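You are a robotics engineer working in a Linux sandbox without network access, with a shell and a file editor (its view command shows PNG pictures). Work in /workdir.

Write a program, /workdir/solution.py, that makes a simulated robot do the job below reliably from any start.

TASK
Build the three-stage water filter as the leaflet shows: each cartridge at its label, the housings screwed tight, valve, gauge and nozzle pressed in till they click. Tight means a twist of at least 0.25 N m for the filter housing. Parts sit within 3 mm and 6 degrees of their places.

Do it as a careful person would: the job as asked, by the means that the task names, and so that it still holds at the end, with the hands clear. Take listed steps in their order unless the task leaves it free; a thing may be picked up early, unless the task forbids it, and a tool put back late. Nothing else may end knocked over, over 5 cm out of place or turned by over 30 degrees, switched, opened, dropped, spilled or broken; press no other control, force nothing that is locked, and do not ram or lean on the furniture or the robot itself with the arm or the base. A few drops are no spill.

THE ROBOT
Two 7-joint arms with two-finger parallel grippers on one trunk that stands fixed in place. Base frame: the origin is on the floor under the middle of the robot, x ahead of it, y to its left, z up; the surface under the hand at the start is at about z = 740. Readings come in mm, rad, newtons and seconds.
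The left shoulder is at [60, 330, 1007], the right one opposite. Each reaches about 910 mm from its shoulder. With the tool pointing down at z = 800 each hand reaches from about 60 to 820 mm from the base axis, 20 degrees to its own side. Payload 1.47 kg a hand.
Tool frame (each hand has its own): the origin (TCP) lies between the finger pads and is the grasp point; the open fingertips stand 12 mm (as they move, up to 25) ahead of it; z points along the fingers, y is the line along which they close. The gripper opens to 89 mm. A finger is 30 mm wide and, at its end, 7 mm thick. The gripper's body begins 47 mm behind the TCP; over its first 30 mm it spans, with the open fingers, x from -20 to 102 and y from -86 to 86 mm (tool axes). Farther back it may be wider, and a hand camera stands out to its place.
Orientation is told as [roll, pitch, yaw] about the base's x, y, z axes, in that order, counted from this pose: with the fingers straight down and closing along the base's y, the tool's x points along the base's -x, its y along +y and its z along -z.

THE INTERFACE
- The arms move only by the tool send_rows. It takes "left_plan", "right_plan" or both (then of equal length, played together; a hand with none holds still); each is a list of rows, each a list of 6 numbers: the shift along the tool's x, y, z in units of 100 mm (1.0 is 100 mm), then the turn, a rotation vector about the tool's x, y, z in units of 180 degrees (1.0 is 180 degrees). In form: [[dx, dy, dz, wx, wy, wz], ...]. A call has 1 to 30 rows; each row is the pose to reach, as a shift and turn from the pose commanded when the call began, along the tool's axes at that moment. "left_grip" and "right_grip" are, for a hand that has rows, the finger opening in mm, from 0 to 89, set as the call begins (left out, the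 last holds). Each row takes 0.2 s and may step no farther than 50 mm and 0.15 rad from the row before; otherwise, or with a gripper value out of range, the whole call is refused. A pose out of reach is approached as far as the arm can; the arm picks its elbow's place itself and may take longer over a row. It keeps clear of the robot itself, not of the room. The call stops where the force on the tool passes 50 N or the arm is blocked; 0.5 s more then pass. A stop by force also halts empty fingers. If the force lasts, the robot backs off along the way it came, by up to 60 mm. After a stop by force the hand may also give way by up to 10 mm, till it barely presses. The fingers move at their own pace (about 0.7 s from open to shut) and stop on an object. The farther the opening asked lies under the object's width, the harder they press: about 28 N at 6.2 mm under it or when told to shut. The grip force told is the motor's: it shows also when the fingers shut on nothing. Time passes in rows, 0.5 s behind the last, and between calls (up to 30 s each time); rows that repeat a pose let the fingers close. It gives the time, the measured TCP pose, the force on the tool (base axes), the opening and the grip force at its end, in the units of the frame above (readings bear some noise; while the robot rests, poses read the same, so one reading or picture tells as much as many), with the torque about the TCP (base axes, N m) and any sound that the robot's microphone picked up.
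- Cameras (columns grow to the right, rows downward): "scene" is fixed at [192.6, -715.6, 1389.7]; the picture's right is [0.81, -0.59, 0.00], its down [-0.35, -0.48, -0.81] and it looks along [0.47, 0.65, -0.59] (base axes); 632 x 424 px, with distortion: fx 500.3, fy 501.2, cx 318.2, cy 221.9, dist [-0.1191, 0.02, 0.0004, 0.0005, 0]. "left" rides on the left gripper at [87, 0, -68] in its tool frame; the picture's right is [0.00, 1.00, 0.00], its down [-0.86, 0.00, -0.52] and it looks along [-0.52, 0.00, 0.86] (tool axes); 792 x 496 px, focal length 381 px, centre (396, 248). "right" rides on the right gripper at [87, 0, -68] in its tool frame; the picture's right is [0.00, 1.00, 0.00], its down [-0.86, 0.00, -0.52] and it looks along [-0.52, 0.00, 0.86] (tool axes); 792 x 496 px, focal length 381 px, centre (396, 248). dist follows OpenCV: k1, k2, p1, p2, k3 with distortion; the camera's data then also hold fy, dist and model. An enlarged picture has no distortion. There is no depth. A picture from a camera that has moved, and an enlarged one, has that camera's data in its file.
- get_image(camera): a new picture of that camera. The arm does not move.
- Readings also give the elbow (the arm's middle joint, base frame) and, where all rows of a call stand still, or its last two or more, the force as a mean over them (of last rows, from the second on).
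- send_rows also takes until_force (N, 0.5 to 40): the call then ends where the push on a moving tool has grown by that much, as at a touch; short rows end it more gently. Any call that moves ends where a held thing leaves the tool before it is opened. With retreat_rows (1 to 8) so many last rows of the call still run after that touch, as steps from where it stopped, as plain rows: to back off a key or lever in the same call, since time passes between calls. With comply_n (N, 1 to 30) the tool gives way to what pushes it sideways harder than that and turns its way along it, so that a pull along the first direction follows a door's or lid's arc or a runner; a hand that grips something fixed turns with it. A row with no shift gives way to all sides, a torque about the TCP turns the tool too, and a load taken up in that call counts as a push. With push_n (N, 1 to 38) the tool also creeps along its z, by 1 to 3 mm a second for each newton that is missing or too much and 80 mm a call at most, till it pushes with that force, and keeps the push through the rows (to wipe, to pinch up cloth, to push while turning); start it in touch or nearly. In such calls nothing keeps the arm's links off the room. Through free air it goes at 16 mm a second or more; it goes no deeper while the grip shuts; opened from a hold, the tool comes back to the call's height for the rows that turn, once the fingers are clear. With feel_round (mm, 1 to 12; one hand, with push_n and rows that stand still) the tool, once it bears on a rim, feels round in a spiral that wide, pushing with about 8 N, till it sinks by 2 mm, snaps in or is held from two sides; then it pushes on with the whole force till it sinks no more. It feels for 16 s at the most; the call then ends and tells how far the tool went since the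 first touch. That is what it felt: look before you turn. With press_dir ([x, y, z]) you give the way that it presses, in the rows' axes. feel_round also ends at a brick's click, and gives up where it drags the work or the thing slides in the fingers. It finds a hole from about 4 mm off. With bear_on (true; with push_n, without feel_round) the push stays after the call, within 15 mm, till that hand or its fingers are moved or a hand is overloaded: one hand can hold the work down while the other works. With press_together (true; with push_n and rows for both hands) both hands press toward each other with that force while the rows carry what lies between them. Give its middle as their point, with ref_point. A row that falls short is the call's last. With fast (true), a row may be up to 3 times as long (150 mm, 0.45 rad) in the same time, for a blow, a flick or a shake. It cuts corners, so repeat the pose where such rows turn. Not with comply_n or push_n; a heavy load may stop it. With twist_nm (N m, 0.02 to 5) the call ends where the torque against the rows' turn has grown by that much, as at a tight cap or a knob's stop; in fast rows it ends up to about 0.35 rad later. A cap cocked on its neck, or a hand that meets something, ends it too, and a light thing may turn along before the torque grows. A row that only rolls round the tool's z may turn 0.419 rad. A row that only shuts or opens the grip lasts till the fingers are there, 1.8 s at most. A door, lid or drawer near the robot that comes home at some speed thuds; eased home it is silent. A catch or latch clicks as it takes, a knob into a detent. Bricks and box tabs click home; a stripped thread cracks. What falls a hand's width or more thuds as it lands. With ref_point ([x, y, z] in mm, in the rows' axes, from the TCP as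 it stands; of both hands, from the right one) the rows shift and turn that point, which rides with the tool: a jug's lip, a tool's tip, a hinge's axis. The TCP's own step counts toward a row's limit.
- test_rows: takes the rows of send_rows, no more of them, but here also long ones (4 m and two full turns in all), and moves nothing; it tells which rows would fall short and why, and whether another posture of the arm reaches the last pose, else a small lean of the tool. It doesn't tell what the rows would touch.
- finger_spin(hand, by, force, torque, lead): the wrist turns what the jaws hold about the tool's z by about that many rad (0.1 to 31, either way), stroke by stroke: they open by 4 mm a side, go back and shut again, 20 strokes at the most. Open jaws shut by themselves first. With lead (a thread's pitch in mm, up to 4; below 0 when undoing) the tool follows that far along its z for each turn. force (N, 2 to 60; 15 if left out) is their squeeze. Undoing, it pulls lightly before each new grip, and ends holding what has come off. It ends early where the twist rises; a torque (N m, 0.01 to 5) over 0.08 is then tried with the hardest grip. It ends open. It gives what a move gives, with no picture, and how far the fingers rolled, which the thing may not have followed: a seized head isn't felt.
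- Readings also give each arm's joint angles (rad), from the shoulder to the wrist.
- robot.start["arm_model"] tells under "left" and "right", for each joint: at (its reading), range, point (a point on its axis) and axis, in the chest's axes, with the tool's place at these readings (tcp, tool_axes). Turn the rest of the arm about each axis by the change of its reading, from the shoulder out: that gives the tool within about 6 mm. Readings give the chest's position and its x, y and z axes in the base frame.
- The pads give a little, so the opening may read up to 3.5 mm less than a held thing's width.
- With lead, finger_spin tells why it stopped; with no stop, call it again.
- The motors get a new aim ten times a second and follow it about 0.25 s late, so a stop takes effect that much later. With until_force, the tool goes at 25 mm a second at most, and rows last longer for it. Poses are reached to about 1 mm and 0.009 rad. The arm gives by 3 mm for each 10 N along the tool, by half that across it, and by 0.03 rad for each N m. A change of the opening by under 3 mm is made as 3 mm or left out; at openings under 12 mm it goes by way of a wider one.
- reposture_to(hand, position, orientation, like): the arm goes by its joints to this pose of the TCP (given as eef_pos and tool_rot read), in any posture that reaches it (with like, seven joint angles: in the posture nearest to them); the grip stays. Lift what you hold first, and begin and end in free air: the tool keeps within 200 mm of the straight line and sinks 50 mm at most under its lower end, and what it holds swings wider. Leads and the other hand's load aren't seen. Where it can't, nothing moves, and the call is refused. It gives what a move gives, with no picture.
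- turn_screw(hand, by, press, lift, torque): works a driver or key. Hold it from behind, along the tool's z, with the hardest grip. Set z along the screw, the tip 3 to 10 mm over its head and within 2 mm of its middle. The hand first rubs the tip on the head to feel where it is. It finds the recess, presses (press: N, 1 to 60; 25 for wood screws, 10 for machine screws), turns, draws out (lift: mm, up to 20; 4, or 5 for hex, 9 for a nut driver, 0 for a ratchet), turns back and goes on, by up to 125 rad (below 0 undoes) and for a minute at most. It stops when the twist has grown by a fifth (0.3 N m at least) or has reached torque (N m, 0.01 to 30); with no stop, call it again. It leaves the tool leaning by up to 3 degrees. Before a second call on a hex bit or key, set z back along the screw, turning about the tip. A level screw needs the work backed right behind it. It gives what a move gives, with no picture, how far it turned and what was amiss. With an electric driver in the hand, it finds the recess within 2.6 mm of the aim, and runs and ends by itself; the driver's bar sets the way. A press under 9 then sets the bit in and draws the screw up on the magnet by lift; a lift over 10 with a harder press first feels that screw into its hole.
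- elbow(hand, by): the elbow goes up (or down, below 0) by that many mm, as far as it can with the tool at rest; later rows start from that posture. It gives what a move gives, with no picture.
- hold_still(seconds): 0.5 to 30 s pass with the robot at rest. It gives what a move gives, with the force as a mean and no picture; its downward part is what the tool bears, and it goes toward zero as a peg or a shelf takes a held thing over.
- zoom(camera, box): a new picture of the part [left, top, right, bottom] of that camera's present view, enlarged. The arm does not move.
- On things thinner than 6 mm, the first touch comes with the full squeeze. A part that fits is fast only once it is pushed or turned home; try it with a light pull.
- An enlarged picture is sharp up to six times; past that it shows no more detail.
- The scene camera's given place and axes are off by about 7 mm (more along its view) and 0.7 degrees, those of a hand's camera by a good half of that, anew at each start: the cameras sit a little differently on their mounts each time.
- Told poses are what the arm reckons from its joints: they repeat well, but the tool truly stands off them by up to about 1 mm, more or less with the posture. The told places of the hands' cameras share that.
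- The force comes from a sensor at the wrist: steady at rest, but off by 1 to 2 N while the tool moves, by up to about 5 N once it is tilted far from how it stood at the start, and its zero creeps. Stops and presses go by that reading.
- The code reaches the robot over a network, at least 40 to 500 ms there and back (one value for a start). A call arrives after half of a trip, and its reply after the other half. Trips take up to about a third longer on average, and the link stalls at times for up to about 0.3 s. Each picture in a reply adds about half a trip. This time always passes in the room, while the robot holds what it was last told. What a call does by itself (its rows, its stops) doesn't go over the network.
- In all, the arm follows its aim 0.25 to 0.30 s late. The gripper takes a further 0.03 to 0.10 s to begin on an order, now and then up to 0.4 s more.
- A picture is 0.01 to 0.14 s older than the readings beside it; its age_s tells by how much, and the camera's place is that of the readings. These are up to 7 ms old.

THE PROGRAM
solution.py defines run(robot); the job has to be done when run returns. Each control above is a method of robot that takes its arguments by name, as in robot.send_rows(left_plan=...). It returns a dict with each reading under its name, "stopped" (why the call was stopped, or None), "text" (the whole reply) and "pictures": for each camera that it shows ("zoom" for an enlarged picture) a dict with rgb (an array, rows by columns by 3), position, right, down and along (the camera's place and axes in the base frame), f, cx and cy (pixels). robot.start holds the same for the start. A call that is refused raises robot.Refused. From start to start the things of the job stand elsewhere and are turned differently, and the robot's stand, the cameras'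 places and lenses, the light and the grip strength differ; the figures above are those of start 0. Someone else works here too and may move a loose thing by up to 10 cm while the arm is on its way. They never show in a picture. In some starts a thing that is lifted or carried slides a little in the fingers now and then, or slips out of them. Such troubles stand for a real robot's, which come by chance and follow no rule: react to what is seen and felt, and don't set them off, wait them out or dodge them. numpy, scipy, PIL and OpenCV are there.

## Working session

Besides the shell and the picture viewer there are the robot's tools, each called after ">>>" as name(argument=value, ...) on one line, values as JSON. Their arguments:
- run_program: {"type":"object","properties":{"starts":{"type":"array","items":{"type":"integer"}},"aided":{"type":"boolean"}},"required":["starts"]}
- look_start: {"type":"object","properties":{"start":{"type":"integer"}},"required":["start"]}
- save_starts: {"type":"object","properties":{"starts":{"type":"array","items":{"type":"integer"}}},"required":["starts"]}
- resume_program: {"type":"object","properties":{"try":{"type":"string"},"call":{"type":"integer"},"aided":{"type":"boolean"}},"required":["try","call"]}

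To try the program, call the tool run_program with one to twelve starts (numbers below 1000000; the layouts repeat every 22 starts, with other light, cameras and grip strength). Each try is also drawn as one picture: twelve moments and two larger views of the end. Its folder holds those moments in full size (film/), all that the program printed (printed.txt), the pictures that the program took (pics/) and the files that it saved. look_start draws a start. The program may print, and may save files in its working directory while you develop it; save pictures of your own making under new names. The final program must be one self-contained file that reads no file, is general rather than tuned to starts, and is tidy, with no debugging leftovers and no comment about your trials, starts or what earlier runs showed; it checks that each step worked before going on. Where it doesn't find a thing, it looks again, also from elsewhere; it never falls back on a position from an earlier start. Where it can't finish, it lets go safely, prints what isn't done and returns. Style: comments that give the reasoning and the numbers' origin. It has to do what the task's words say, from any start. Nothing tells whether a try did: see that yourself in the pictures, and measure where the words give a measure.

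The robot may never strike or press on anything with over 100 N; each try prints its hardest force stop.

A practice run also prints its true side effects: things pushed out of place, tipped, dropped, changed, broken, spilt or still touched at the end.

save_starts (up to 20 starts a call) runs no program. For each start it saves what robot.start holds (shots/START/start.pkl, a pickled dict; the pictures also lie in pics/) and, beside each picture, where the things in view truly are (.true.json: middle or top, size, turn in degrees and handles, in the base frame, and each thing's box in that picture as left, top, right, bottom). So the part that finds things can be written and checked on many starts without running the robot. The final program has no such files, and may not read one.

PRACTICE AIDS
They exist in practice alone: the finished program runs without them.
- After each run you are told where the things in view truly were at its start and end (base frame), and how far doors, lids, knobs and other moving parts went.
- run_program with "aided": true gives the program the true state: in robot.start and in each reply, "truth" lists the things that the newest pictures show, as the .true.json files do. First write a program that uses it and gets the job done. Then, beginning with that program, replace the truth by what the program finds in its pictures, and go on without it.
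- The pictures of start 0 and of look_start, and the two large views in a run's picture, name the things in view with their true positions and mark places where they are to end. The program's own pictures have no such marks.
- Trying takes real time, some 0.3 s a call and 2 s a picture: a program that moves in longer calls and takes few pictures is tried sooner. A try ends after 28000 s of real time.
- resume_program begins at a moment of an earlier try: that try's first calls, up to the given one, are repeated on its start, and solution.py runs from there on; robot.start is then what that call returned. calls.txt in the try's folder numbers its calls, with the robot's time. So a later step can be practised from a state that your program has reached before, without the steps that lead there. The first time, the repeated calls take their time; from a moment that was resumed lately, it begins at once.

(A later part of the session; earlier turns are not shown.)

```bash
cd /workdir; cat src/p1_geom.py src/p2_models.py
```

```text
"""Builds the three-stage water filter in the order of its leaflet: seal rings, core tubes, cartridges,
housings, and then valve, gauge and nozzle.

The hands' cameras find all things by matching models of their shapes with the pictures. Each part is
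gripped so that it can be stood upright, is measured in the fingers, and is lowered by feel. Housings
are turned till they are tight, fittings are pressed till they click. Each step is checked by sight or
touch; after a slip, or when a thing has been moved, the robot looks again and does the step anew.
"""

import collections
import contextlib
import functools
import heapq
import itertools
import math
import re
import warnings

import cv2
import numpy as np
from scipy.ndimage import grey_dilation
from scipy.spatial.transform import Rotation

# ---------------------------------------------------------------------------
# Poses. A pose is a 4 x 4 matrix; lengths are in mm, angles in rad.
# ---------------------------------------------------------------------------

UP = np.array([0.0, 0.0, 1.0])
rad = math.radians


def pose(rotation=None, position=(0, 0, 0)):
    result = np.eye(4)
    if rotation is not None:
        result[:3, :3] = rotation
    result[:3, 3] = position
    return result


def shift(x=0.0, y=0.0, z=0.0):
    return pose(None, (x, y, z))


def turn(x=0.0, y=0.0, z=0.0):
    """The pose that turns by the rotation vector (x, y, z)."""
    return pose(Rotation.from_rotvec((x, y, z)).as_matrix())


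def inverse(p):
    return pose(p[:3, :3].T, -p[:3, :3].T @ p[:3, 3])


def apply(p, points):
    return np.asarray(points) @ p[:3, :3].T + p[:3, 3]


def unit(v):
    return v / np.maximum(np.linalg.norm(v, axis=-1, keepdims=True), 1e-9)


def rotation_vector(p):
    return Rotation.from_matrix(p[:3, :3]).as_rotvec()


def wrap(angle):
    return (angle + math.pi) % (2 * math.pi) - math.pi


def yaw_of(p):
    return math.atan2(p[1, 0], p[0, 0])


def tilt_of(p):
    """How far the z axis of a pose leans from the vertical."""
    return math.acos(np.clip(p[2, 2], -1, 1))


def along(origin, z_axis):
    """Some pose whose z axis is the given one."""
    z = unit(np.asarray(z_axis, float))
    x = unit(np.cross((0, 1, 0) if abs(z[1]) < 0.9 else (1, 0, 0), z))
    return pose(np.column_stack([x, np.cross(z, x), z]), origin)


# ---------------------------------------------------------------------------
# Solids. Each can tell its edges as seen from a point, which lines of sight it
# blocks, and how far points are from it. The same models thus serve for finding
# things in pictures and for keeping the arms off them.
# ---------------------------------------------------------------------------

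NO_EDGE = np.zeros((0, 3)), np.zeros((0, 3))
SKIN = 0.2  # solids shrink by this for sight tests, or they would hide their own edges


def slab(start, direction, low, high):
    """The stretch of start + t * direction that lies between low and high."""
    direction = np.where(np.abs(direction) < 1e-9, 1e-9, direction)
    a, b = (low - start) / direction, (high - start) / direction
    return np.minimum(a, b), np.maximum(a, b)


def spread(low, high, step):
    """The middles of equal cells, about `step` wide, between low and high."""
    count = max(1, round((high - low) / step))
    return low + (np.arange(count) + 0.5) * (high - low) / count


def line_points(a, b, step):
    count = max(1, int(np.linalg.norm(b - a) / step))
    share = (np.arange(count)[:, None] + 0.5) / count
    return a + share * (b - a), np.tile(unit(b - a), (count, 1))


class Rod:
    """A cylinder or cone from a to b, maybe with a bore, or with lines round it at some distances
    from a. Smooth joints show no rims."""

    def __init__(self, a, b, radius, end_radius=None, bore=0.0, colour=None, clear=False, rims=True, lines=()):
        a, b = (np.array((0, 0, e) if np.isscalar(e) else e, float) for e in (a, b))
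        self.frame = along(a, b - a)
        self.back = inverse(self.frame)
        self.length = np.linalg.norm(b - a)
        self.radii = (radius, radius if end_radius is None else end_radius)
        self.bore, self.colour, self.clear = bore, colour, clear
        self.rims = [(z, r) for z, outer in zip((0, self.length), self.radii) for r in (outer, bore) if r and rims]
        self.lines = [(z, radius) for z in lines]
        self.hull = apply(self.frame, [(r * math.cos(a), r * math.sin(a), z) for z, r in zip((0, self.length), self.radii)
                                       for a in spread(0, 2 * math.pi, 0.3)])

    def edges(self, eye, step):
        eye = apply(self.back, eye)
        pieces = [NO_EDGE]
        distinct = math.hypot(*eye[:2]) / np.linalg.norm(eye) > step / 4  # seen from afar and aslant, lines run together
        for z, r in self.rims + self.lines * int(distinct):
            angles = np.linspace(0, 2 * math.pi, max(8, int(2 * math.pi * r / step)), False)
            c, s = np.cos(angles), np.sin(angles)
            pieces.append((np.column_stack([r * c, r * s, z + 0 * c]), np.column_stack([-s, c, 0 * c])))
        # The two flanks lie where the lines of sight just touch the mantle.
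        r0, r1 = self.radii
        touch = (r0 + (r1 - r0) * eye[2] / self.length) / max(math.hypot(*eye[:2]), 1e-6)
        if abs(touch) < 1:
            for side in (-1, 1):
                angle = math.atan2(eye[1], eye[0]) + side * math.acos(touch)
                out = np.array([math.cos(angle), math.sin(angle), 0])
                pieces.append(line_points(r0 * out, r1 * out + self.length * UP, step))
        points, tangents = (np.vstack(p) for p in zip(*pieces))
        return apply(self.frame, points), tangents @ self.frame[:3, :3].T

    def skin(self, step):
        """Points spread over the mantle and both ends."""
        outer = max(self.radii)
        rings = [(np.interp(z, (0, self.length), self.radii), z) for z in spread(0, self.length, step)]
        rings += [(r, z) for r in spread(self.bore, outer, step) for z in (0, self.length)]
        return apply(self.frame, [(r * math.cos(a), r * math.sin(a), z) for r, z in rings
                                  for a in spread(0, 2 * math.pi, step / r)])

    def hides(self, points, eye):
        start = apply(self.back, points)
        ray = apply(self.back, eye) - start
        a = np.maximum((ray[:, :2] ** 2).sum(1), 1e-9)
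        nearest = -(start[:, :2] * ray[:, :2]).sum(1) / a
        miss = (start[:, :2] ** 2).sum(1) - a * nearest ** 2

        def within(radius):
            half = np.sqrt(np.maximum(radius ** 2 - miss, 0) / a)
            return nearest - half, nearest + half

        enter, leave = slab(start[:, 2], ray[:, 2], SKIN, self.length - SKIN)
        first, last = within(min(self.radii) - SKIN)
        enter, leave = np.maximum(np.maximum(enter, first), 0), np.minimum(np.minimum(leave, last), 1)
        hidden = enter < leave
        if self.bore:
            first, last = within(self.bore + SKIN)
            hidden &= (enter < first) | (leave > last)
        return hidden

    def distance(self, points):
        local = apply(self.back, points)
        radial = np.hypot(local[..., 0], local[..., 1]) - max(self.radii)
        axial = np.abs(local[..., 2] - self.length / 2) - self.length / 2
        return (np.hypot(np.maximum(radial, 0), np.maximum(axial, 0))
                + np.minimum(np.maximum(radial, axial), 0))


class Block:
    """A box between two corners, given in the axes of `frame`."""

    def __init__(self, low, high, colour=None, frame=np.eye(4)):
        low, high = np.array(low, float), np.array(high, float)
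        self.frame = frame @ shift(*(low + high) / 2)
        self.back = inverse(self.frame)
        self.half = np.abs(high - low) / 2
        self.colour, self.clear = colour, False
        self.hull = self.edges(None, 4)[0]

    def edges(self, eye, step):
        pieces = []
        for axis, sign_a, sign_b in itertools.product(range(3), (-1, 1), (-1, 1)):
            if self.half[axis] > 1:
                pieces.append(line_points(*(np.roll((end, sign_a, sign_b), axis) * self.half
                                            for end in (-1, 1)), step))
        points, tangents = (np.vstack(p) for p in zip(*pieces))
        return apply(self.frame, points), tangents @ self.frame[:3, :3].T

    def skin(self, step):
        points = []
        for axis in range(3):
            lines = [(-h, h) if i == axis else spread(-h, h, step) for i, h in enumerate(self.half)]
            points += itertools.product(*lines)
        return apply(self.frame, points)

    def hides(self, points, eye):
        start = apply(self.back, points)
        enter, leave = slab(start, apply(self.back, eye) - start, SKIN - self.half, self.half - SKIN)
        return (np.maximum(enter.max(1), 0) < np.minimum(leave.min(1), 1)) & (self.half.min() > SKIN)

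    def distance(self, points):
        excess = np.abs(apply(self.back, points)) - self.half
        return np.linalg.norm(np.maximum(excess, 0), axis=-1) + np.minimum(excess.max(-1), 0)


def hidden_by(solids, points, eye):
    hidden = np.zeros(len(points), bool)
    for solid in solids:
        if not solid.clear:
            hidden |= solid.hides(points, eye)
    return hidden


def visible_edges(solids, eye, step):
    """Points on the edges that are seen from `eye`, and their directions."""
    points, tangents = (np.vstack(p) for p in zip(*(s.edges(eye, step) for s in solids)))
    seen = ~hidden_by(solids, points, eye)
    return points[seen], tangents[seen]


# ---------------------------------------------------------------------------
# The things of the job, with sizes measured in calibrated pictures. A part's z
# axis points up once it is fitted, and its origin is then its lowest point.
# ---------------------------------------------------------------------------

TABLE = 740.0


class Kind:
    """The shape of a thing, and the ways in which it can rest on a level top.

    `telling` are the colours by which it is looked for. A rest is a pose on the plane
    z = 0 and the turn about the vertical after which it looks the same (0: any turn).
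    `holds` are the heights on its axis at which it may be gripped, the best first.
    `spots` name the points at which a colour shows that is not that of a whole solid.
    """

    def __init__(self, name, solids, telling, rests, holds=(), **spots):
        self.name, self.solids, self.telling, self.rests, self.holds = name, solids, telling, rests, holds
        self.spots = spots
        self.reversible = any(period == math.pi for _, period in rests)  # both ends are alike
        self.one_sided = any(period and rest[2, 2] > 0.9 for rest, period in rests)  # its turn about its axis shows
        self.fine = np.vstack([s.skin(2 if holds else 4) for s in solids])  # to judge grips by
        self.on_table = [(rest, period) for rest, period in rests if apply(rest, self.fine)[:, 2].min() < 1]
        self.top = self.fine[:, 2].max()
        self.middle = (self.fine.min(0) + self.fine.max(0)) / 2
        self.radius = np.linalg.norm(self.fine - self.middle, axis=1).max() + 2
        skins = [s.skin(np.clip(self.radius / 12, 2.5, 10)) for s in solids]
        self.skin = np.vstack(skins)
        self.colours = np.concatenate([[s.colour or ""] * len(p) for s, p in zip(solids, skins)])

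    def propped(self):
        """Rough poses in which a fallen part may lean on other things, or lie on top of them."""
        if self.radius > 60:
            return []
        flat = self.top < 10
        tilts = (20, 45, 70) if flat else (30, 55, 72) if self.reversible else (55, 72, 108, 125)
        leaning = [turn(y=rad(tilt)) @ turn(z=roll) for tilt in tilts for roll in ((1.6, -1.6) if self.one_sided else (0,))]
        level = [rest for rest, _ in self.rests[:2]]
        poses = [(where, 0) for where in leaning] + [(where, height) for where in level for height in (4, 22, 30, 44)]
        poses += [(where, 30) for where in leaning if flat or abs(where[2, 2]) < 0.4]
        return [shift(*-apply(where, self.middle)[:2], height - apply(where, self.fine)[:, 2].min()) @ where for where, height in poses]

    def marks(self, where):
        """For each telling colour, some of the points at which it shows."""
        return {colour: apply(where, points) for colour, points in self.own_marks(*np.round(4 * where[2, :3])).items()}

    @functools.lru_cache(None)
    def own_marks(self, *up):
        """Faces that look upward count if there are any, as the others lie in shade. "Busy" stands
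        for sharp contrasts, which show all over a small thing."""
        above, below = (np.min([s.distance(self.skin + lift * unit(np.array(up))) for s in self.solids if not s.clear], 0)
                        for lift in (1.5, -1.5))
        for counted in ((above > 0.7) & (below < -0.7), True):
            marks = {colour: self.skin if colour == "busy" else self.skin[counted & (self.colours == colour)]
                     for colour in self.telling}
            marks = {colour: np.random.default_rng(0).permutation(points)[:40]
                     for colour, points in {**marks, **self.spots}.items() if len(points) > 5}
            if marks:
                break
        return marks


class Thing:
    """One thing of some kind, where it is believed to be."""

    def __init__(self, kind, where):
        self.kind, self.pose = kind, where
        self.fitted = False
        self.doubted = False  # it seemed gone once

    @property
    def middle(self):
        return apply(self.pose, self.kind.middle)

    @property
    def skin(self):
        return apply(self.pose, self.kind.skin)

    def hides(self, points, eye):
        rays = unit(points - eye)
        if not (np.linalg.norm(np.cross(rays, self.middle - eye), axis=1) < self.kind.radius).any():
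            return np.zeros(len(points), bool)
        back = inverse(self.pose)
        return hidden_by(self.kind.solids, apply(back, points), apply(back, eye))

    def distance(self, points):
        local = apply(inverse(self.pose), points)
        return np.min([s.distance(local) for s in self.kind.solids], axis=0)


def standing(period=0.0, height=0.0):
    return shift(z=height), period


def lying(radius, centre, roll=0.0, period=2 * math.pi):
    """On its side; at roll 0 the thing's x axis points down."""
    return shift(z=radius) @ turn(y=math.pi / 2) @ turn(z=roll) @ shift(z=-centre), period


def peg(x, y, low, high, radius, **options):
    return Rod((x, y, low), (x, y, high), radius, **options)


# The manifold's x axis runs from IN to OUT, and its labels lie toward -y.
DECK, BOSS_TOP, PORT_TOP = 30.0, 44.0, 46.0
BOSSES = (-88.0, 0.0, 88.0)
VALVE_PORT, GAUGE_PORT, NOZZLE_PORT = (-168.0, -28.0), (-168.0, 32.0), (168.0, 0.0)
LABELS = [Block((x - 33, -54, DECK), (x + 33, -36, DECK)) for x in BOSSES]
TITLE = Block((-77, -59, 7), (77, -59, 21))  # white print on its side, which could pass for a small part
MANIFOLD = Kind(
    "manifold",
    [Block((-198, -59, 0), (198, 59, DECK), "blue"), *LABELS,
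     *(peg(x, 0, DECK, BOSS_TOP, 21.7, bore=6.8, colour="blue") for x in BOSSES),
     *(peg(x, y, DECK, PORT_TOP, 11, bore=bore, colour="white")
       for (x, y), bore in ((VALVE_PORT, 5.2), (GAUGE_PORT, 4.2), (NOZZLE_PORT, 6.2))),
     *(Block((end * 198, -14, 0), (end * 222, 14, 3)) for end in (-1, 1))],
    ("blue", "white"), [standing(2 * math.pi)])

# The leaflet leans back by 30 degrees over its foot plate. It is told by its six blue drawings.
BOARD = shift(y=-93, z=4) @ turn(x=rad(60))
DRAWINGS = [(-131, 42), (0, 59), (134, 64), (-127, 199), (0, 170), (140, 170)]
LEAFLET = Kind(
    "leaflet", [Block((-210, 0, -3), (210, 300, 0), frame=BOARD), Block((-210, -93, 0), (210, 96, 4))],
    (), [standing(2 * math.pi)],
    blue=apply(BOARD, [(x + dx, y, 0) for x, y in DRAWINGS for dx in (-35, 0, 35)]))

# The holder and the two blocks lie along their z axes, so that they are gripped like rods.
POSTS, POST_TOP, PEG_TOP, PEG_RADIUS = (-90.0, 0.0, 90.0), 18.0, 21.0, 21.0
HOLDER = Kind(
    "seal holder",
    [Block((-125, -30, 0), (125, 30, 6), "wood"),
     *(peg(x, 0, 6, POST_TOP, 25.5, colour="wood") for x in POSTS),
     *(peg(x, 0, POST_TOP, PEG_TOP, PEG_RADIUS, colour="wood") for x in POSTS)],
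    ("wood",), [standing(math.pi)])
TUBE_HOLES = (-50, 0, 50)


def drilled_block(name, height, length, holes, holds):
    """The rims of the holes, each a place and a radius, tell a block's ends from those of its shadow."""
    solids = [Block((-height / 2, -24, -length / 2), (height / 2, 24, length / 2), "wood"),
              *(Rod((-height / 2, 0, z), (1 - height / 2, 0, z), radius, colour="wood") for z, radius in holes)]
    return Kind(name, solids, ("wood",), [lying(height / 2, 0, period=math.pi)], holds)


TUBE_BLOCK = drilled_block("tube block", 30, 148, [(z, 7.4) for z in TUBE_HOLES], (0, -25, 25, -55, 55))
FITTING_BLOCK = drilled_block("fitting block", 22, 178, ((-65, 5.9), (0, 4.4), (65, 5.9)), (0, -30, 30, -55, 55, -75, 75))
STANDS = [HOLDER, FITTING_BLOCK, TUBE_BLOCK]

RING_BORE, RING_RADIUS, RING_HEIGHT = 23.1, 28.0, 4.0
RING = Kind("seal ring", [Rod(0, RING_HEIGHT, RING_RADIUS, bore=RING_BORE, colour="red")],
            ("red",), [standing(height=POST_TOP), standing()])
# The tube's grey goes from black to brighter than the table with the light, so it is told by its nine slots.
TUBE = Kind("core tube", [Rod(0, 88, 6.4, bore=5, lines=[z + side for z in range(20, 69, 6) for side in (-0.8, 0.8)])],
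            (), [lying(6.4, 44, period=math.pi), standing()], holds=(78, 64, 44), slotted=[(0, 0, z) for z in range(21, 68, 2)])
CARTRIDGES = {
    colour: Kind(name, [Rod(low, high, radius, bore=7.3, colour=colour, rims=radius == 19)
                        for low, high, radius in ((0, 5, 19), (5, 67, 18.3), (67, 72, 19))],
                 (colour, "busy") if colour == "dark" else (colour,), [standing(), lying(19, 36, period=math.pi)], holds=(58, 46, 34))
    for colour, name in (("white", "sediment cartridge"), ("dark", "carbon cartridge"),
                         ("orange", "resin cartridge"))}
HOUSING = Kind(
    "filter housing",
    [Rod(0, 14, 27, bore=22.7, colour="blue"), Rod(14, 87, 25.9, clear=True, rims=False),
     Rod(87, 94, 25.9, 21, clear=True, rims=False)],
    ("blue",), [lying(27, 47), standing(), (shift(z=94) @ turn(x=math.pi), 0.0)], holds=(62, 48, 74, 34))

# The fittings' stems go 14 mm into a port or into the block, whose holes end 8 mm over the table.
STEM, IN_BLOCK = 14.0, 8.0


def barrel(low, high, radius, colour=None):
    """A turned piece of a fitting, with a chamfer of a fifth of its radius at each end."""
    cut = radius / 5
    return [Rod(low, low + cut, radius - cut, radius, colour=colour), Rod(high - cut, high, radius, radius - cut, colour=colour),
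            Rod(low + cut, high - cut, radius, colour=colour, rims=False)]


VALVE = Kind(
    "inlet valve",
    [*barrel(0, 17, 5, "white"), *barrel(STEM, 54, 9.5, "white"), *barrel(52, 64, 6),
     Rod((9, 0, 34), (12.6, 0, 34), 5), Block((12.6, -3.3, 21.3), (16.7, 3.3, 46.7), "red")],
    ("white", "red"),
    [*(lying(9.5, 34, rad(roll)) for roll in (72, -72, 130, -130, 180)), standing(2 * math.pi, IN_BLOCK)],
    holds=(38, 46, 30, 20))
LEVER = np.array([(x, 0, 46) for x in (13.5, 14.5, 15.5)])  # its upper end
NEEDLE = apply(turn(z=rad(-135)), [(x, 0, 44) for x in range(4, 13)])  # it rests on the dial's zero
GAUGE = Kind(
    "pressure gauge",
    [*barrel(0, 16, 4), Rod(STEM + 0.5, 26.4, 7, colour="brass"), Rod(26.4, 43, 18.8, colour="dark"), Rod(43.9, 44.2, 17.4, colour="white")],
    ("dark", "white", "brass", "busy"),
    [lying(19, 35), standing(), standing(height=IN_BLOCK), (shift(z=44) @ turn(x=math.pi), 0.0)],
    holds=(42, 36))
SPOUT = [(0, 0, 48), (0, 0, 68), (3.3, 0, 74), (10, 0, 77), (19, 0, 77), (24.5, 0, 74.5), (26, 0, 70), (26, 0, 64.5)]
NOZZLE = Kind(
    "outlet nozzle",
    [*barrel(0, 17, 6), *barrel(STEM, 48, 9.5),
     *(Rod(a, b, 3.8, rims=False) for a, b in zip(SPOUT, SPOUT[1:]))],
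    (),
    [lying(9.5, 34, rad(78)), lying(9.5, 34, rad(-78)), standing(2 * math.pi, IN_BLOCK)],
    holds=(33, 40, 26, 18), gleam=[(0, 0, z) for z in range(3, 68, 5)] + SPOUT[1:] * 2)

# The places that hold parts ready: for a kind, what holds it, and its poses in that thing's frame.
SEATS = {TUBE: (TUBE_BLOCK, [shift(9, 0, z) @ turn(y=-math.pi / 2) for z in TUBE_HOLES])}


# ---------------------------------------------------------------------------
# The hand, in the tool frame. Each finger rides on a 55 mm parallel link, so its
# tip moves ahead as it closes.
# ---------------------------------------------------------------------------

WIDEST = 89.0
PAD = 15.0  # half the width of a finger
CAMERA = shift(86.5, 0, -67.7) @ turn(y=-rad(31.2))  # z is its line of sight


def link_angle(opening):
    return math.asin((35.5 - (WIDEST - opening) / 2) / 55)


def fingertip(opening):
    """How far the fingertips stand ahead of the TCP."""
    return 55 * math.cos(link_angle(opening)) - 30


@functools.lru_cache(None)
def fingers(opening):
    tip, swing = fingertip(opening), link_angle(WIDEST) - link_angle(opening)
    elbow = np.array([35, -91]) + np.array([46, 17]) * math.cos(swing) + np.array([-17, 46]) * math.sin(swing)
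    solids = []
    for side in (-1, 1):
        pad, joint = side * opening / 2, (0, side * elbow[0], elbow[1])
        knuckle, link = (pad + side * 11, tip - 46), (0, pad + side * 26, tip - 61)
        solids += [Block((-PAD - 1, pad, tip - 44), (PAD + 1, pad + side * 7, tip)),
                   Block((-12, pad + side * 7, tip - 40), (12, pad + side * 13, tip - 11)),
                   Rod((-14, *knuckle), (14, *knuckle), 8), Rod((0, *knuckle), link, 9),
                   Rod(link, joint, 7), Rod(joint, (0, side * 35, -91), 7)]
    return solids


# The end and the far side of each open pad, as they stand out against the table in the hand's own camera.
PADS = Kind("pads", [Block((x0, y, z0), (x1, y, z1)) for y in (-WIDEST / 2, WIDEST / 2)
                     for x0, z0, x1, z1 in ((-11, 10.6, 11, 10.6), (-14.8, -20, -14.8, 7))], (), [])
PALM = [Block((-25, -52, -95), (25, 52, -48)), Block((-36, -50, -150), (36, 50, -95)),
        Block((-58, -15, -125), (-33, 15, -86)), Rod(-270, -150, 42),
        Rod((35, 0, -128), (85, 0, -95), 8), Block((-14, -14, -26), (14, 14, 0), frame=CAMERA)]
```

```bash
cd /workdir; cat src/p5_arm.py; sed -n 1,200p src/p6_plan.py
```

```text
# ---------------------------------------------------------------------------
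# Moving.
# ---------------------------------------------------------------------------

GIVE = (0.3, 0.8)  # mm by which the arm yields to each newton, from stiff postures to soft ones
STRIDE = np.array([1, 1, 1, 1, 0.7, 0.7, 0.4])  # stages of a swing for each radian that a joint goes


class Trouble(Exception):
    """A step went otherwise than planned; maybe a thing was lost. The job looks again and tries anew."""

    def __init__(self, reason, lost=None):
        super().__init__(reason)
        self.lost = lost


class Mishap(Trouble):
    """Chance has upset a step, so the way in which it was done is not to blame."""


class Refusal(Trouble):
    """A move was not begun, as there is no way for it."""


class Shortfall(Trouble):
    """The goal of a move lay out of the arm's reach."""


class Overload(Trouble):
    """The robot has stopped at its limit of 50 N."""


def raised(where, height):
    return shift(z=height) @ where


def apart(a, b):
    return np.linalg.norm(a[:3, 3] - b[:3, 3])


def twisted(a, b):
    return np.linalg.norm(rotation_vector(inverse(a) @ b))


def partway(a, b, share):
    way = inverse(a) @ b
    return a @ shift(*share * way[:3, 3]) @ turn(*share * rotation_vector(way))


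def told_angles(tool):
    """The roll, pitch and yaw of a tool pose. With the fingers level they are not unique, but any will do."""
    with warnings.catch_warnings():
        warnings.simplefilter("ignore")
        return Rotation.from_matrix(tool[:3, :3] @ TOOL_DOWN).as_euler("xyz").tolist()


class Arm:
    """One arm, with its latest readings and what it holds."""

    def __init__(self, robot, name):
        self.robot, self.name = robot, name
        start = robot.start
        chest = pose(Rotation.from_matrix(np.transpose(start["chest axes"])).as_matrix(), start["chest position"])
        self.chain = Chain(start["arm_model"][name], chest)
        self.side = self.chain.side
        self.mounting = np.eye(4)          # how the camera truly sits, against how it is told to
        self.load, self.held = None, None  # the thing in the fingers, and its pose in the tool frame
        self.clicks = 0
        self.shunned = []                  # tool poses at which the present step has gone wrong
        self.read(start)
        self.aim = self.pose               # the commanded pose, from which rows are counted

    def read(self, reply):
        def reading(name):
            return np.array(reply[f"{self.name}_{name}"], float)

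        self.pose = pose(Rotation.from_euler("xyz", reading("tool_rot")).as_matrix() @ TOOL_DOWN, reading("eef_pos"))
        self.joints, self.force = reading("joint angles"), reading("wrist_force")
        self.opening = float(reading("grip_width"))
        if self.load:
            self.load.pose = self.pose @ self.held

    def call(self, control, aim, **arguments):
        """Calls a control that should leave the tool commanded to `aim`. Says why it stopped, if it did."""
        try:
            reply = getattr(self.robot, control)(**arguments)
        except self.robot.Refused as refusal:
            raise Refusal(f"a move was refused ({refusal})") from None
        self.read(reply)
        self.clicks += bool(re.search("heard.*(snap|click)", reply["text"]))
        stopped = reply["stopped"] or ""
        short = aim is not None and "out of reach" in reply["text"] and apart(self.pose, aim) > 2
        if aim is not None and "on the row's line" in stopped and apart(self.aim, aim) > 0.1:
            way = (aim - self.aim)[:3, 3]
            aim = partway(self.aim, aim, (self.pose - self.aim)[:3, 3] @ way / (way @ way))
        elif aim is None or stopped or short:
            aim = self.pose
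        self.aim = aim
        if self.load and ("left the tool" in stopped or self.opening < 2):
            thing, self.load = self.load, None
            raise Mishap(f"the {thing.kind.name} left the fingers", thing)
        if "passed its limit" in stopped:
            raise Overload(f"the {self.name} hand has met something")
        if "blocked" in stopped:
            raise Trouble(f"the {self.name} arm is blocked")
        if short:
            raise Shortfall(f"the {self.name} arm falls short of its goal")
        return stopped

    def follow(self, poses, grip=None, **options):
        """Goes through some poses, one row each."""
        steps = [inverse(self.aim) @ p for p in poses]
        options[self.name + "_plan"] = [[*(s[:3, 3] / 100).tolist(), *(rotation_vector(s) / math.pi).tolist()] for s in steps]
        if grip is not None:
            options[self.name + "_grip"] = float(grip)
        return self.call("send_rows", None if "push_n" in options else poses[-1], **options)

    def line(self, target, step=25.0, angle=0.12, **options):
        """Goes straight to a pose, by no more than a step and an angle in each row (a row takes 0.2 s)."""
        start, stopped = self.aim, ""
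        count = math.ceil(max(apart(start, target) / step, twisted(start, target) / angle) - 0.02)
        for first in range(0, count, 30):
            stopped = stopped or self.follow([partway(start, target, (i + 1) / count)
                                              for i in range(first, min(first + 30, count))], **options)
        return stopped

    def ascend(self, height, step=25.0):
        """Goes straight up, or as far up as the arm reaches."""
        with contextlib.suppress(Shortfall):
            self.line(raised(self.aim, height), step)

    def settle(self, target):
        """Goes to a pose in free air. Friction in the joints leaves up to 0.8 mm; more is taken up."""
        self.line(target, 10)
        if apart(self.pose, target) > 0.9:
            self.aim = partway(self.aim, self.pose, 0.7)
            self.line(target)

    def touch(self, target, force, step=1.2):
        """Goes straight toward a pose till it is held up, and says whether it was. A stop comes
        0.25 s late, in which rows of 1.2 mm add 5 N. As the force reads off while the arm moves,
        a stop counts only if it comes twice at the same place."""
        for again in range(6):
            before = self.pose
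            if not self.line(target, step, until_force=force):
                return again > 0 and apart(self.pose, before) < 0.8
            if again and apart(self.pose, before) < 0.8:
                break
        return True

    def press(self, most, depth):
        """Presses straight down, 4 N more at a time, till there is a click, the force is `most` or
        the tool has sunk by `depth`; then eases off. Under load the arm gives sideways too, which
        would cock a part in its hole. So each step aims off by the give that the readings show."""
        straight, idle, clicks, push = self.pose, self.force[2], self.clicks, 0
        for _ in range(25):
            if self.clicks > clicks or push > most - 1 or straight[2, 3] - self.pose[2, 3] > depth:
                break
            more = min(4, most - push)
            ahead = 1 + more / max(push, 6)
            give, tip = (self.pose - self.aim)[:3, 3], rotation_vector(self.pose @ inverse(self.aim))
            aim = pose((turn(*-ahead * tip[:2]) @ straight)[:3, :3], straight[:3, 3] - ahead * give)
            aim[2, 3] = self.aim[2, 3] - more * np.clip(give[2] / max(push, 1), *GIVE)
            try:
                self.follow([aim])
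            except Overload:  # when a catch lets go, the loaded arm springs ahead
                break
            push = self.force[2] - idle
        self.line(raised(straight, self.pose[2, 3] - straight[2, 3]))

    def grip(self, opening):
        self.follow([self.aim], np.clip(opening, 0, WIDEST))

    def swing(self, joints):
        """Goes by the joints to a posture, in stages so short that the arm keeps to the planned way."""
        for stage in np.linspace(self.joints, joints, 2 + int(np.abs((joints - self.joints) * STRIDE).max()))[1:]:
            tool = self.chain.forward(stage)[0][0]
            try:
                self.call("reposture_to", tool, hand=self.name, position=tool[:3, 3].tolist(), like=stage.tolist(),
                          orientation=told_angles(tool))
            except Refusal:  # it wants more room than was planned; rows can trace the same way
                for step in self.chain.forward(np.linspace(self.joints, stage, 6)[1:])[0]:
                    self.line(step)

    def picture(self):
        return View(self.robot.get_image(camera=self.name)["pictures"][self.name], self)


# ---------------------------------------------------------------------------
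# Planning: where the arms have room, how a thing can be gripped, and the ways
# between two postures.
# ---------------------------------------------------------------------------

AMPLE = 20.0       # the room kept on the way; more is not measured
OVER_TABLE = 1.5   # left under the fingertips; the tool stands off its reading by up to 1 mm
FOREARM, UPPER_ARM = 62.0, 88.0  # radii; the upper arm's takes in its crook and the bulge of its joints
HOVER = 70.0       # from this far above its grip the hand's camera sees a thing whole
CRUISE = TABLE + 105  # no loose thing reaches up to here, wherever it may have been moved
UPRIGHT_REACH = 715.0  # how far from the shoulder, on the level, a hand gets with its fingers straight down
CHEAP, DEAREST = 3.2, 9.0  # a move that costs more than the first strains the arm or passes close by things
SLIM = 19.0        # the thickness of valve and nozzle
REGRIP = 0.6       # what one more grip costs, as it is one more chance to lose a part
LEANS = [rad(sign * angle) for angle in (15, 30, 40, 50, 60, 75, 90) for sign in (1, -1)] + [0.0]
ROUND = [turn(z=rad(angle)) for angle in range(0, 360, 15)]

Grip = collections.namedtuple("Grip", "cost tool held width swing", defaults=[0])
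Stance = collections.namedtuple("Stance", "cost arm tool joints opening back")
Move = collections.namedtuple("Move", "cost thing grip pick put")


@functools.lru_cache(None)
def probe(opening):
    """Points on the hand, and how far each has to stay from things: more where they are sparse."""
    parts = [(solid, 4, 1.5) if isinstance(solid, Block) else (solid, 8, 3.5) for solid in fingers(opening)]
    parts += [(solid, 12, 7.0) for solid in PALM]
    skins = [solid.skin(step) for solid, step, _ in parts]
    return np.vstack(skins), np.concatenate([[need] * len(skin) for skin, (_, _, need) in zip(skins, parts)])


def body(arm, tools, joints, opening, load=None):
    """Points on the hand, its load and the arm in some postures, and the room that each needs."""
    points, needs = probe(round(opening))
    if load is not None:
        points, needs = np.vstack([points, load]), np.concatenate([needs, np.ones(len(load))])
    tools = np.reshape(tools, (-1, 4, 4))
    hand = points @ tools[:, :3, :3].transpose(0, 2, 1) + tools[:, None, :3, 3]
    _, links, _ = arm.chain.forward(joints)
    upper_arm = np.linspace(links[:, 1], links[:, 3], 11, axis=1)[:, 5:]  # its first half is not over the table
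    forearm = np.linspace(links[:, 3], links[:, 4], 9, axis=1)
    return np.hstack([hand, upper_arm, forearm]), np.concatenate([needs, [UPPER_ARM] * 6, [FOREARM] * 9])


def between(local, grow=0.0):
    """Of points in the frame of the pads' centre, those that lie between the pads."""
    x, _, z = local.T
    return local[(np.abs(x) < PAD + grow) & (z < PAD + grow) & (z > PAD - 44)]


def lowered(pads, skin, height):
    """Centres the pads on what lies between them, their lowest corner no lower than `height`.
    Returns their pose and the points of the skin in its frame."""
    for _ in range(2):
        across = between(apply(inverse(pads), skin))[:, 1]
        across = across if len(across) else np.zeros(1)
        pads = pads @ shift(y=(across.min() + across.max()) / 2)
        corner = pads[2, 3] - np.abs(pads[2, :3]) @ (PAD, np.ptp(across) / 2 + 11, PAD)
        pads = raised(pads, max(0, height - corner))
    return pads, apply(inverse(pads), skin)


def grip_at(cost, pads, width, where):
    tool = pads @ shift(z=PAD - fingertip(width))
    return Grip(cost, tool, inverse(tool) @ where, width)


def rod_grips(thing):
    """The ways to grip a part across its axis, so that it can be fitted."""
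    kind = thing.kind
    upright = abs(thing.pose[2, 2]) > 0.85
    ends = [thing.pose]
    if kind.reversible and not upright:
        ends.append(thing.pose @ shift(z=2 * kind.middle[2]) @ turn(x=math.pi))
    for where in ends:
        skin = apply(where, kind.skin)
        level = math.atan2(where[2, 1], where[2, 0])
        spins = ([(0, spin) for spin in ROUND] if upright else
                 [(0.6 * abs(roll), turn(z=level + half + rad(12 * roll))) for half in (0, math.pi) for roll in (0, 1, -1)])
        for (penalty, spin), lean, (rank, height) in itertools.product(spins, LEANS, enumerate(kind.holds)):
            wanted = where @ shift(z=height) @ spin @ pose(TOOL_DOWN) @ turn(y=lean)
            if wanted[2, 2] > 0.05:
                continue
            pads, local = lowered(wanted, skin, TABLE + OVER_TABLE)
            if np.abs((inverse(pads) @ wanted)[::2, 3]).max() < PAD - 3:
                grip = grip_at(0.3 * rank + penalty, pads, min(np.ptp(between(local)[:, 1]), WIDEST), where)
                if kind is NOZZLE and grip.width > SLIM + 0.5:  # a finger on its spout would tip it
                    continue
                # The camera should see the part's lower end from the side, to aim it at its place.
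                sight = np.linalg.norm(np.cross(unit(grip.held[:3, 3] - CAMERA[:3, 3]), grip.held[:3, 2]))
                yield grip._replace(cost=grip.cost + ramp(sight, 0.5, 0.2))


def level_grips(thing):
    """Pads that close about level on a thing: in every direction and lean, at every place."""
    skin = apply(thing.pose, thing.kind.fine)
    top, middle = skin[:, 2].max(), thing.middle
    heights = [TABLE + OVER_TABLE] if top < TABLE + 21 else [top - 10, min(top - 18, middle[2] - 8) if top < TABLE + 60 else top - 25]
    for yaw, lean, roll in itertools.product(ROUND, (0, 15, -15, 30, -30, 45, -45, -60), (0, 8, -8)):
        attitude = yaw @ pose(TOOL_DOWN) @ turn(y=-rad(lean)) @ turn(x=rad(roll))
        aside = (skin - middle) @ yaw[:3, 0]
        for place, height in itertools.product(spread(aside.min() - 10, aside.max() + 10, 3 + thing.kind.radius / 15), heights):
            near = skin[np.abs(aside - place) < 26]
            pads = shift(*(middle + place * yaw[:3, 0])[:2], height + PAD) @ attitude
            yield (0.03 * abs(roll) + 0.02 * abs(place), *lowered(pads, near, height))


def swung(thing, angle):
    """A thing's pose after a turn about the vertical through the middle of its axis."""
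    hub = apply(thing.pose, (0, 0, thing.kind.middle[2]))
    return shift(*hub) @ turn(z=angle) @ shift(*-hub) @ thing.pose


def at_rest(thing):
    """The pose into which a thing settles on the table, with its axis upright or level."""
    axis = thing.pose[:3, 2]
    settled = unit(axis * ((0, 0, 1) if abs(axis[2]) > 0.7 else (1, 1, 0)))
    where = shift(*thing.middle) @ turn(*np.cross(axis, settled)) @ shift(*-thing.middle) @ thing.pose
    return raised(where, TABLE - apply(where, thing.kind.fine)[:, 2].min())


def loose_grips(thing):
    """Any firm grip, to get a thing out of a corner. It is firm if both pads bear with their faces,
    not their edges, at places that lie opposite within the angle of friction; and it is sure if
    that stays so when the pads are some millimetres off. Pads that close aslant on the middle of
    a slim lying part will do as well, as they swing it into their own direction."""
    slim = thing.kind in (TUBE, VALVE, NOZZLE) and abs(thing.pose[2, 2]) < 0.3
    hub = apply(thing.pose, (0, 0, thing.kind.middle[2]))
    for cost, pads, local in level_grips(thing):
        touched = between(local, -3)
        least, width, outer, most = (np.ptp(between(local, grow)[:, 1]) if len(between(local, grow)) else 0 for grow in (-5, -3, 1.5, 3))
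        if not width or not 7 < outer < WIDEST - 7:
            continue
        a, b = (touched[side * touched[:, 1] > (side * touched[:, 1]).max() - 0.7][:, ::2] for side in (-1, 1))
        offset = np.maximum(0, np.maximum(a.min(0) - b.max(0), b.min(0) - a.max(0)))
        swing = wrap(2 * (math.atan2(*pads[1::-1, 1]) + math.pi / 2 - math.atan2(*thing.pose[1::-1, 2]))) / 2
        if outer < width + 1.5 and np.linalg.norm(offset) < 0.2 * width:
            yield grip_at(cost + 0.5 + ramp(width, 50, 75) + 2 * ramp(most - least, 1, 8), pads, width, thing.pose)
        elif slim and abs(swing) < rad(62) and np.linalg.norm((hub - pads[:3, 3])[:2]) < 12:
            x, y, z = apply(inverse(pads), hub)
            grip = grip_at(cost + 0.6 + abs(swing) + 4 * abs(pads[2, 1]) + 2 * ramp(max(abs(x), z), PAD - 4, PAD + 1),
                           pads, SLIM, shift(*-y * pads[:2, 1]) @ swung(thing, swing))
            yield grip._replace(width=outer, swing=swing)


def raking_tools(thing, direction):
    """Poses of a shut hand that can draw a part in some direction: its fingertips come down behind the
    part, or else till 4 mm over its back. The less they reach down its side, the more it costs."""
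    skin, points = thing.skin, probe(0)[0]
    foot, top = max(skin[:, 2].min(), TABLE) + 3, skin[:, 2].max()
    heights = np.arange(foot, top + 6, 2)
    for yaw, lean, spin in itertools.product(ROUND[::2], (0, 20, 40, 60), ROUND[::6]):
        attitude = yaw @ pose(TOOL_DOWN) @ turn(y=rad(lean)) @ spin
        tips = apply(attitude, points[points[:, 2] > 5][::2])
        end = tips[tips[:, 2] < tips[:, 2].min() + 2]
        corner = np.array([*end[:, :2].mean(0), end[:, 2].min()])
        rear = ((thing.middle - skin) @ direction).max() + np.ptp(end @ direction) / 2 + 5
        for behind in (-rear / 2, 0, rear / 2, rear):
            spots = (thing.middle - behind * direction) * (1, 1, 0) + heights[:, None] * UP - corner
            blocked = np.flatnonzero(thing.distance(tips + spots[:, None]).min(1) < 4)
            lowest = blocked.max(initial=-1) + 1
            if lowest < len(heights) and (behind > 0 or heights[lowest] > top - 1):
                yield ramp(top - heights[lowest], 8, -4) if behind > 0 else 1, shift(*spots[lowest]) @ attitude


def ring_attitude(side, half=0.0, lean=0):
    """The tool's attitude for closing along one of a ring's radii."""
    return turn(z=math.atan2(side[1], side[0]) + math.pi / 2 + half) @ pose(TOOL_DOWN) @ turn(y=rad(lean))


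def ring_tool(tip, side, attitude, opening):
    """The tool with the end of its outer pad at `tip`, and its lowest corner at that height.
    A leaning finger meets the ring only with the part of its end that is near that corner."""
    slope = attitude[2, 0]
    corner = -math.copysign(PAD, slope)
    bearing = corner * (1 - min(1, 3 / max(abs(slope) * 2 * PAD, 1e-6)))
    tool = shift(*tip - opening / 2 * side) @ attitude @ shift(-bearing, 0, -fingertip(opening))
    return raised(tool, (bearing - corner) * slope)


def ring_grips(thing, sides, floor):
    """Grips on a ring's wall, which leave it round. The fingertips stand 3 mm over its underside,
    or over the `floor` inside it; they feel their way from there."""
    for (cost, side), half, lean in itertools.product(sides, (0, math.pi), (0, 8, -8, 16, -16, 24, -24)):
        centre = thing.pose[:3, 3].copy()
        centre[2] = 3 + max(centre[2] - RING_RADIUS * side @ thing.pose[:3, 2], floor)
        tool = ring_tool(centre + (RING_RADIUS * abs(thing.pose[2, 2]) + 5.6) * side, side, ring_attitude(side, half, lean), 20)
        level = shift(*thing.pose[:2, 3], centre[2] - 3)
        yield Grip(cost + abs(lean) / 8, tool, inverse(tool) @ level, 6)


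class Room:
    """The things on the table as obstacles, and what the arms can do among them."""

    def __init__(self, arms, things, cruise=CRUISE):
        self.arms, self.things, self.cruise = arms, things, cruise

    def gaps(self, points, needs, without):
```

```bash
cd /workdir; sed -n 200,400p src/p6_plan.py
```

```text
    def gaps(self, points, needs, without):
        """For each posture, by how much it keeps off the things, and how low it reaches."""
        gaps = np.full(points.shape[:2], AMPLE)
        needs = np.broadcast_to(needs, gaps.shape)
        under = points[..., 2] - needs
        for thing in self.things:
            if thing is not without:
                near = under < thing.skin[:, 2].max() + AMPLE
                near[near] = np.linalg.norm(points[near] - thing.middle, axis=1) < thing.kind.radius + needs[near] + AMPLE
                if near.any():
                    gaps[near] = np.minimum(gaps[near], thing.distance(points[near]) - needs[near])
        return gaps.min(1), under.min(1)

    @staticmethod
    def reachable(arm, tools, rise, spare=0.0):
        """For the tool poses that an arm reaches, also `rise` higher and `spare` farther out: the strain,
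        index and posture."""
        tools = np.reshape(tools, (-1, 4, 4))
        joints, good = arm.chain.solve(tools)
        strain = np.zeros(len(tools))
        if good.any():
            beyond = raised(tools[good], rise)
            beyond[:, :2, 3] += spare * unit(beyond[:, :2, 3] - arm.chain.shoulder[:2])
            higher, fine = arm.chain.solve(beyond, joints[good])
            ease = np.minimum(arm.chain.ease(joints[good]), arm.chain.ease(higher))
            down = -tools[good, 2, 2]
            strain[good] = (ramp(ease, 0.2, LEAST_EASE) + 0.15 * np.abs(joints[good, 4]) + 0.1 * np.abs(joints[good, 2])
                            + 0.5 * ramp(np.abs(joints[good, 6]), 2.6, 3) + 0.4 * (1 - down) + ramp(down, 0.5, 0))
            good[good] = fine
        for bad in arm.shunned:
            strain += (ramp(np.linalg.norm(tools[:, :3, 3] - bad[:3, 3], axis=1), 40, 15)
                       * ramp(Rotation.from_matrix(tools[:, :3, :3] @ bad[:3, :3].T).magnitude(), 0.7, 0.2))
        return [(strain[i], i, joints[i]) for i in np.flatnonzero(good)]

    def stance(self, cost, arm, tool, joints, thing, where, width):
        """An arm with its fingers open round a thing in some pose, if they have room for that and a way
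        out: straight up, or first back along the fingers, which also lets a low hand's camera see it.
        What the arm holds already does fit its hand, whatever the models say."""
        own = Thing(thing.kind, where)
        for play, penalty in ((14, 0), (7, 0.6)):
            opening = min(width + play, WIDEST)
            points, needs = body(arm, tool, joints, opening)
            (gap,), (lowest,) = self.gaps(points, needs, thing)
            for back in ((0, 45) if tool[2, 2] < -0.45 else (45, 0)) if gap > 0 and lowest > TABLE - 1 else ():
                way = [-back * share * tool[:3, 2] for share in (0, 0.33, 0.67, 1) if back or not share]
                moved = points + np.array(way + [way[-1] + height * UP for height in (12, 24, 36, 48)])[:, None]
                close = (own.distance(moved) - needs).min(1)
                loose = thing.kind is RING or close.min() > (min(0, close[0] - 1) if thing is arm.load else 0)
                # Farther up only the leaflet can be in the way, as it overhangs.
                higher = moved[-1] + np.arange(24, 220, 24)[:, None, None] * UP
                if loose and all(self.gaps(some, needs, thing)[0].min() > least for some, least in ((moved, 0), (higher, 4))):
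                    return Stance(cost + penalty + 0.8 * ramp(gap, 6, 0), arm, tool, joints, opening, back)
        return None

    def put(self, arm, thing, grip, goals, rise):
        """The easiest stance for setting a thing down in one of some poses, each with its cost."""
        tools = [where @ inverse(grip.held) for _, where in goals]
        best = None
        for cost, i, joints in sorted(((strain + goals[i][0], i, joints) for strain, i, joints in self.reachable(arm, tools, rise)),
                                      key=lambda entry: entry[0]):
            if best and best.cost <= cost:
                break
            stance = self.stance(cost, arm, tools[i], joints, thing, goals[i][1], grip.width)
            if stance and (not best or stance.cost < best.cost):
                best = stance
        return best

    def free(self, thing, poses):
        """Whether a thing can pass through some poses and at most graze the others."""
        return self.gaps(np.array([apply(where, thing.kind.skin) for where in poses]), 0, thing)[0].min() > -2.5

    def picks(self, grips, spare=0.0):
        """The grips that an arm reaches: their cost so far, the arm, grip and posture, the cheapest first."""
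        grips = list(grips)
        return sorted(((grips[i].cost + strain, arm, grips[i], joints) for arm in self.arms if grips
                       for strain, i, joints in self.reachable(arm, [grip.tool for grip in grips], HOVER, spare)),
                      key=lambda entry: entry[0])

    def pick(self, thing, cost, arm, grip, joints):
        """The stance for a grip, if the fingers have room to close as well, and the thing to swing."""
        stance = self.stance(cost, arm, grip.tool, joints, thing, thing.pose, grip.width)
        if not stance or self.gaps(*body(arm, grip.tool, joints, SLIM if grip.swing else grip.width), thing)[0][0] < -1.5:
            return None
        swings = [swung(thing, share * grip.swing) for share in (0.33, 0.67, 1)]
        return stance if not grip.swing or self.free(thing, swings) else None

    def first_pick(self, thing, picks):
        return next(filter(None, (self.pick(thing, *pick) for pick in picks)), None)

    def move(self, thing, picks, goals, rise=HOVER, limit=DEAREST):
        """The cheapest way to take a thing to one of some poses, if there is one under `limit`."""
        best, puts = None, {}
        for cost, arm, grip, joints in picks:
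            if cost + 0.1 > limit:
                break
            pick = self.pick(thing, cost, arm, grip, joints)
            if pick and pick.cost < limit:
                # Grips that hold the thing's axis alike fare much alike at the goal, so poor ones are worked out only once.
                key = arm, *np.round(grip.held[:3, 2], 2), *np.round(grip.held[:3, 3])
                if key not in puts or puts[key] and pick.cost + puts[key].cost < limit:
                    puts[key] = self.put(arm, thing, grip, goals, rise)
                if puts[key] and pick.cost + puts[key].cost < limit:
                    limit = pick.cost + puts[key].cost
                    best = Move(limit, thing, grip, pick, puts[key])
        return best

    def ways_out(self, thing):
        """Level shifts that take a part toward the open table and past the others, each with its cost."""
        for spin in ROUND[::2]:
            ways = []
            for length in range(15, 91, 15):
                moved = Thing(thing.kind, shift(*length * spin[:3, 0] + 2 * UP) @ thing.pose)
                if not self.free(thing, [moved.pose]):
                    break
                (gap,), _ = self.gaps(apply(at_rest(moved), thing.kind.skin)[None], 0, thing)
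                ways.append((2 * ramp(gap, AMPLE, -AMPLE) + abs(length - 60) / 60 + spin[0, 0] / 3, length * spin[:3, 0]))
            yield from sorted(ways, key=lambda entry: entry[0])[:1]

    def rake(self, thing):
        """The stance in which the shut fingertips best bear on a part to move it out of a corner, and the shift to make."""
        options = [(cost + slight, tool, way) for cost, way in sorted(self.ways_out(thing), key=lambda entry: entry[0])[:5]
                   for slight, tool in raking_tools(thing, unit(way))]
        reached = [(options[i][0] + strain, arm, *options[i][1:], joints) for arm in self.arms if options
                   for strain, i, joints in self.reachable(arm, [tool for _, tool, _ in options], HOVER)]
        for cost, arm, tool, way, joints in sorted(reached, key=lambda entry: entry[0]):
            stance = self.stance(cost, arm, tool, joints, thing, thing.pose, 0)
            if stance:
                tools = [shift(*share * way - UP) @ tool for share in (0.25, 0.5, 0.75, 1)]
                postures, good = arm.chain.solve(tools, joints)
                if good.all() and self.gaps(*body(arm, tools, postures, 0), thing)[0].min() > 0:
                    return stance._replace(opening=0), way
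        return None, None

    def without(self, thing, *added):
        return Room(self.arms, [other for other in self.things if other is not thing] + list(added))

    def clearance(self, arm, tools, joints):
        """For an arm as it is now, with its load, in some postures: the room round it, and its
        height over the cruising level."""
        load = apply(arm.held, arm.load.kind.skin) if arm.load else None
        gaps, lowest = self.gaps(*body(arm, tools, joints, arm.opening, load), arm.load)
        return np.array([gaps, np.minimum(lowest - self.cruise, AMPLE)])

    def clear_above(self, arm, tool, joints):
        """The lowest pose straight above this one that has ample room, or else has most, and its posture."""
        tools = np.array([raised(tool, height) for height in range(0, 241, 15)])
        postures, good = arm.chain.solve(tools, joints)
        room = self.clearance(arm, tools, postures)
        good &= room[0] > min(room[0, 0], 0) - 3
        good[0] = True
        worth = (1, 0.1) @ np.minimum(room, AMPLE - 1)
        best = np.where(np.logical_and.accumulate(good), worth, -np.inf).argmax()
        return tools[best], postures[best]

    def straight(self, arm, tool, joints):
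        """Whether a pose is so near, and the way there so free, that the tool can go straight."""
        if np.abs(joints - arm.joints).max() > 0.5 or apart(arm.pose, tool) > 120:
            return False
        postures = np.linspace(arm.joints, joints, 8)
        gaps = self.clearance(arm, [partway(arm.pose, tool, share) for share in np.linspace(0, 1, 8)], postures)[0]
        return gaps.min() > min(gaps[0], gaps[-1], 6) - 1

    def route(self, arm, goal):
        """Postures that lead from the arm's own to `goal`, with room all along the straight lines
        between their joint angles: the shortest way over some stops that lie higher or nearer."""
        ends = np.array([arm.joints, goal])
        seeds = np.repeat([*ends, ends.mean(0)], 10, 0)
        tools = arm.chain.forward(seeds)[0]
        inward = unit((arm.chain.shoulder - tools[:, :3, 3]) * (1, 1, 0))
        for tool, way, (up, back) in zip(tools, inward, itertools.cycle(itertools.product((25, 60, 120, 220, 330), (0, 140)))):
            tool[:3, 3] += up * UP + back * way
        stops, good = arm.chain.solve(tools, seeds)
        stops = np.vstack([ends, stops[good], arm.chain.solve(parking(arm))[0]])
        least = np.minimum(self.clearance(arm, arm.chain.forward(ends)[0], ends).min(1) - 4, (AMPLE - 5, 0))
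        lengths = np.linalg.norm((stops[:, None] - stops) * (1, 1, 0.7, 1, 0.4, 0.4, 0.15), axis=2)

        def passable(a, b):
            postures = np.linspace(stops[a], stops[b], int(lengths[a, b] / 0.04) + 3)
            return all((self.clearance(arm, arm.chain.forward(some)[0], some).min(1) > least).all()
                       for some in (postures[::4], postures))

        heap, done = [(0, 0, [0])], set()
        while heap:
            _, length, path = heapq.heappop(heap)
            here = path[-1]
            if here in done or here and not passable(path[-2], here):
                continue
            if here == 1:
                return stops[path[1:]]
            done.add(here)
            for onward in set(range(len(stops))) - done:
                longer = length + lengths[here, onward] + 0.1
                heapq.heappush(heap, (longer + lengths[onward, 1], longer, path + [onward]))
        raise Refusal(f"the {arm.name} arm has no free way to its goal")


def parking(arm):
    """Beside the robot's chest: out of the other arm's way and sight, and above the leaflet."""
    return shift(*PARKED * (1, arm.side, 1)) @ turn(z=math.pi) @ pose(TOOL_DOWN)
```

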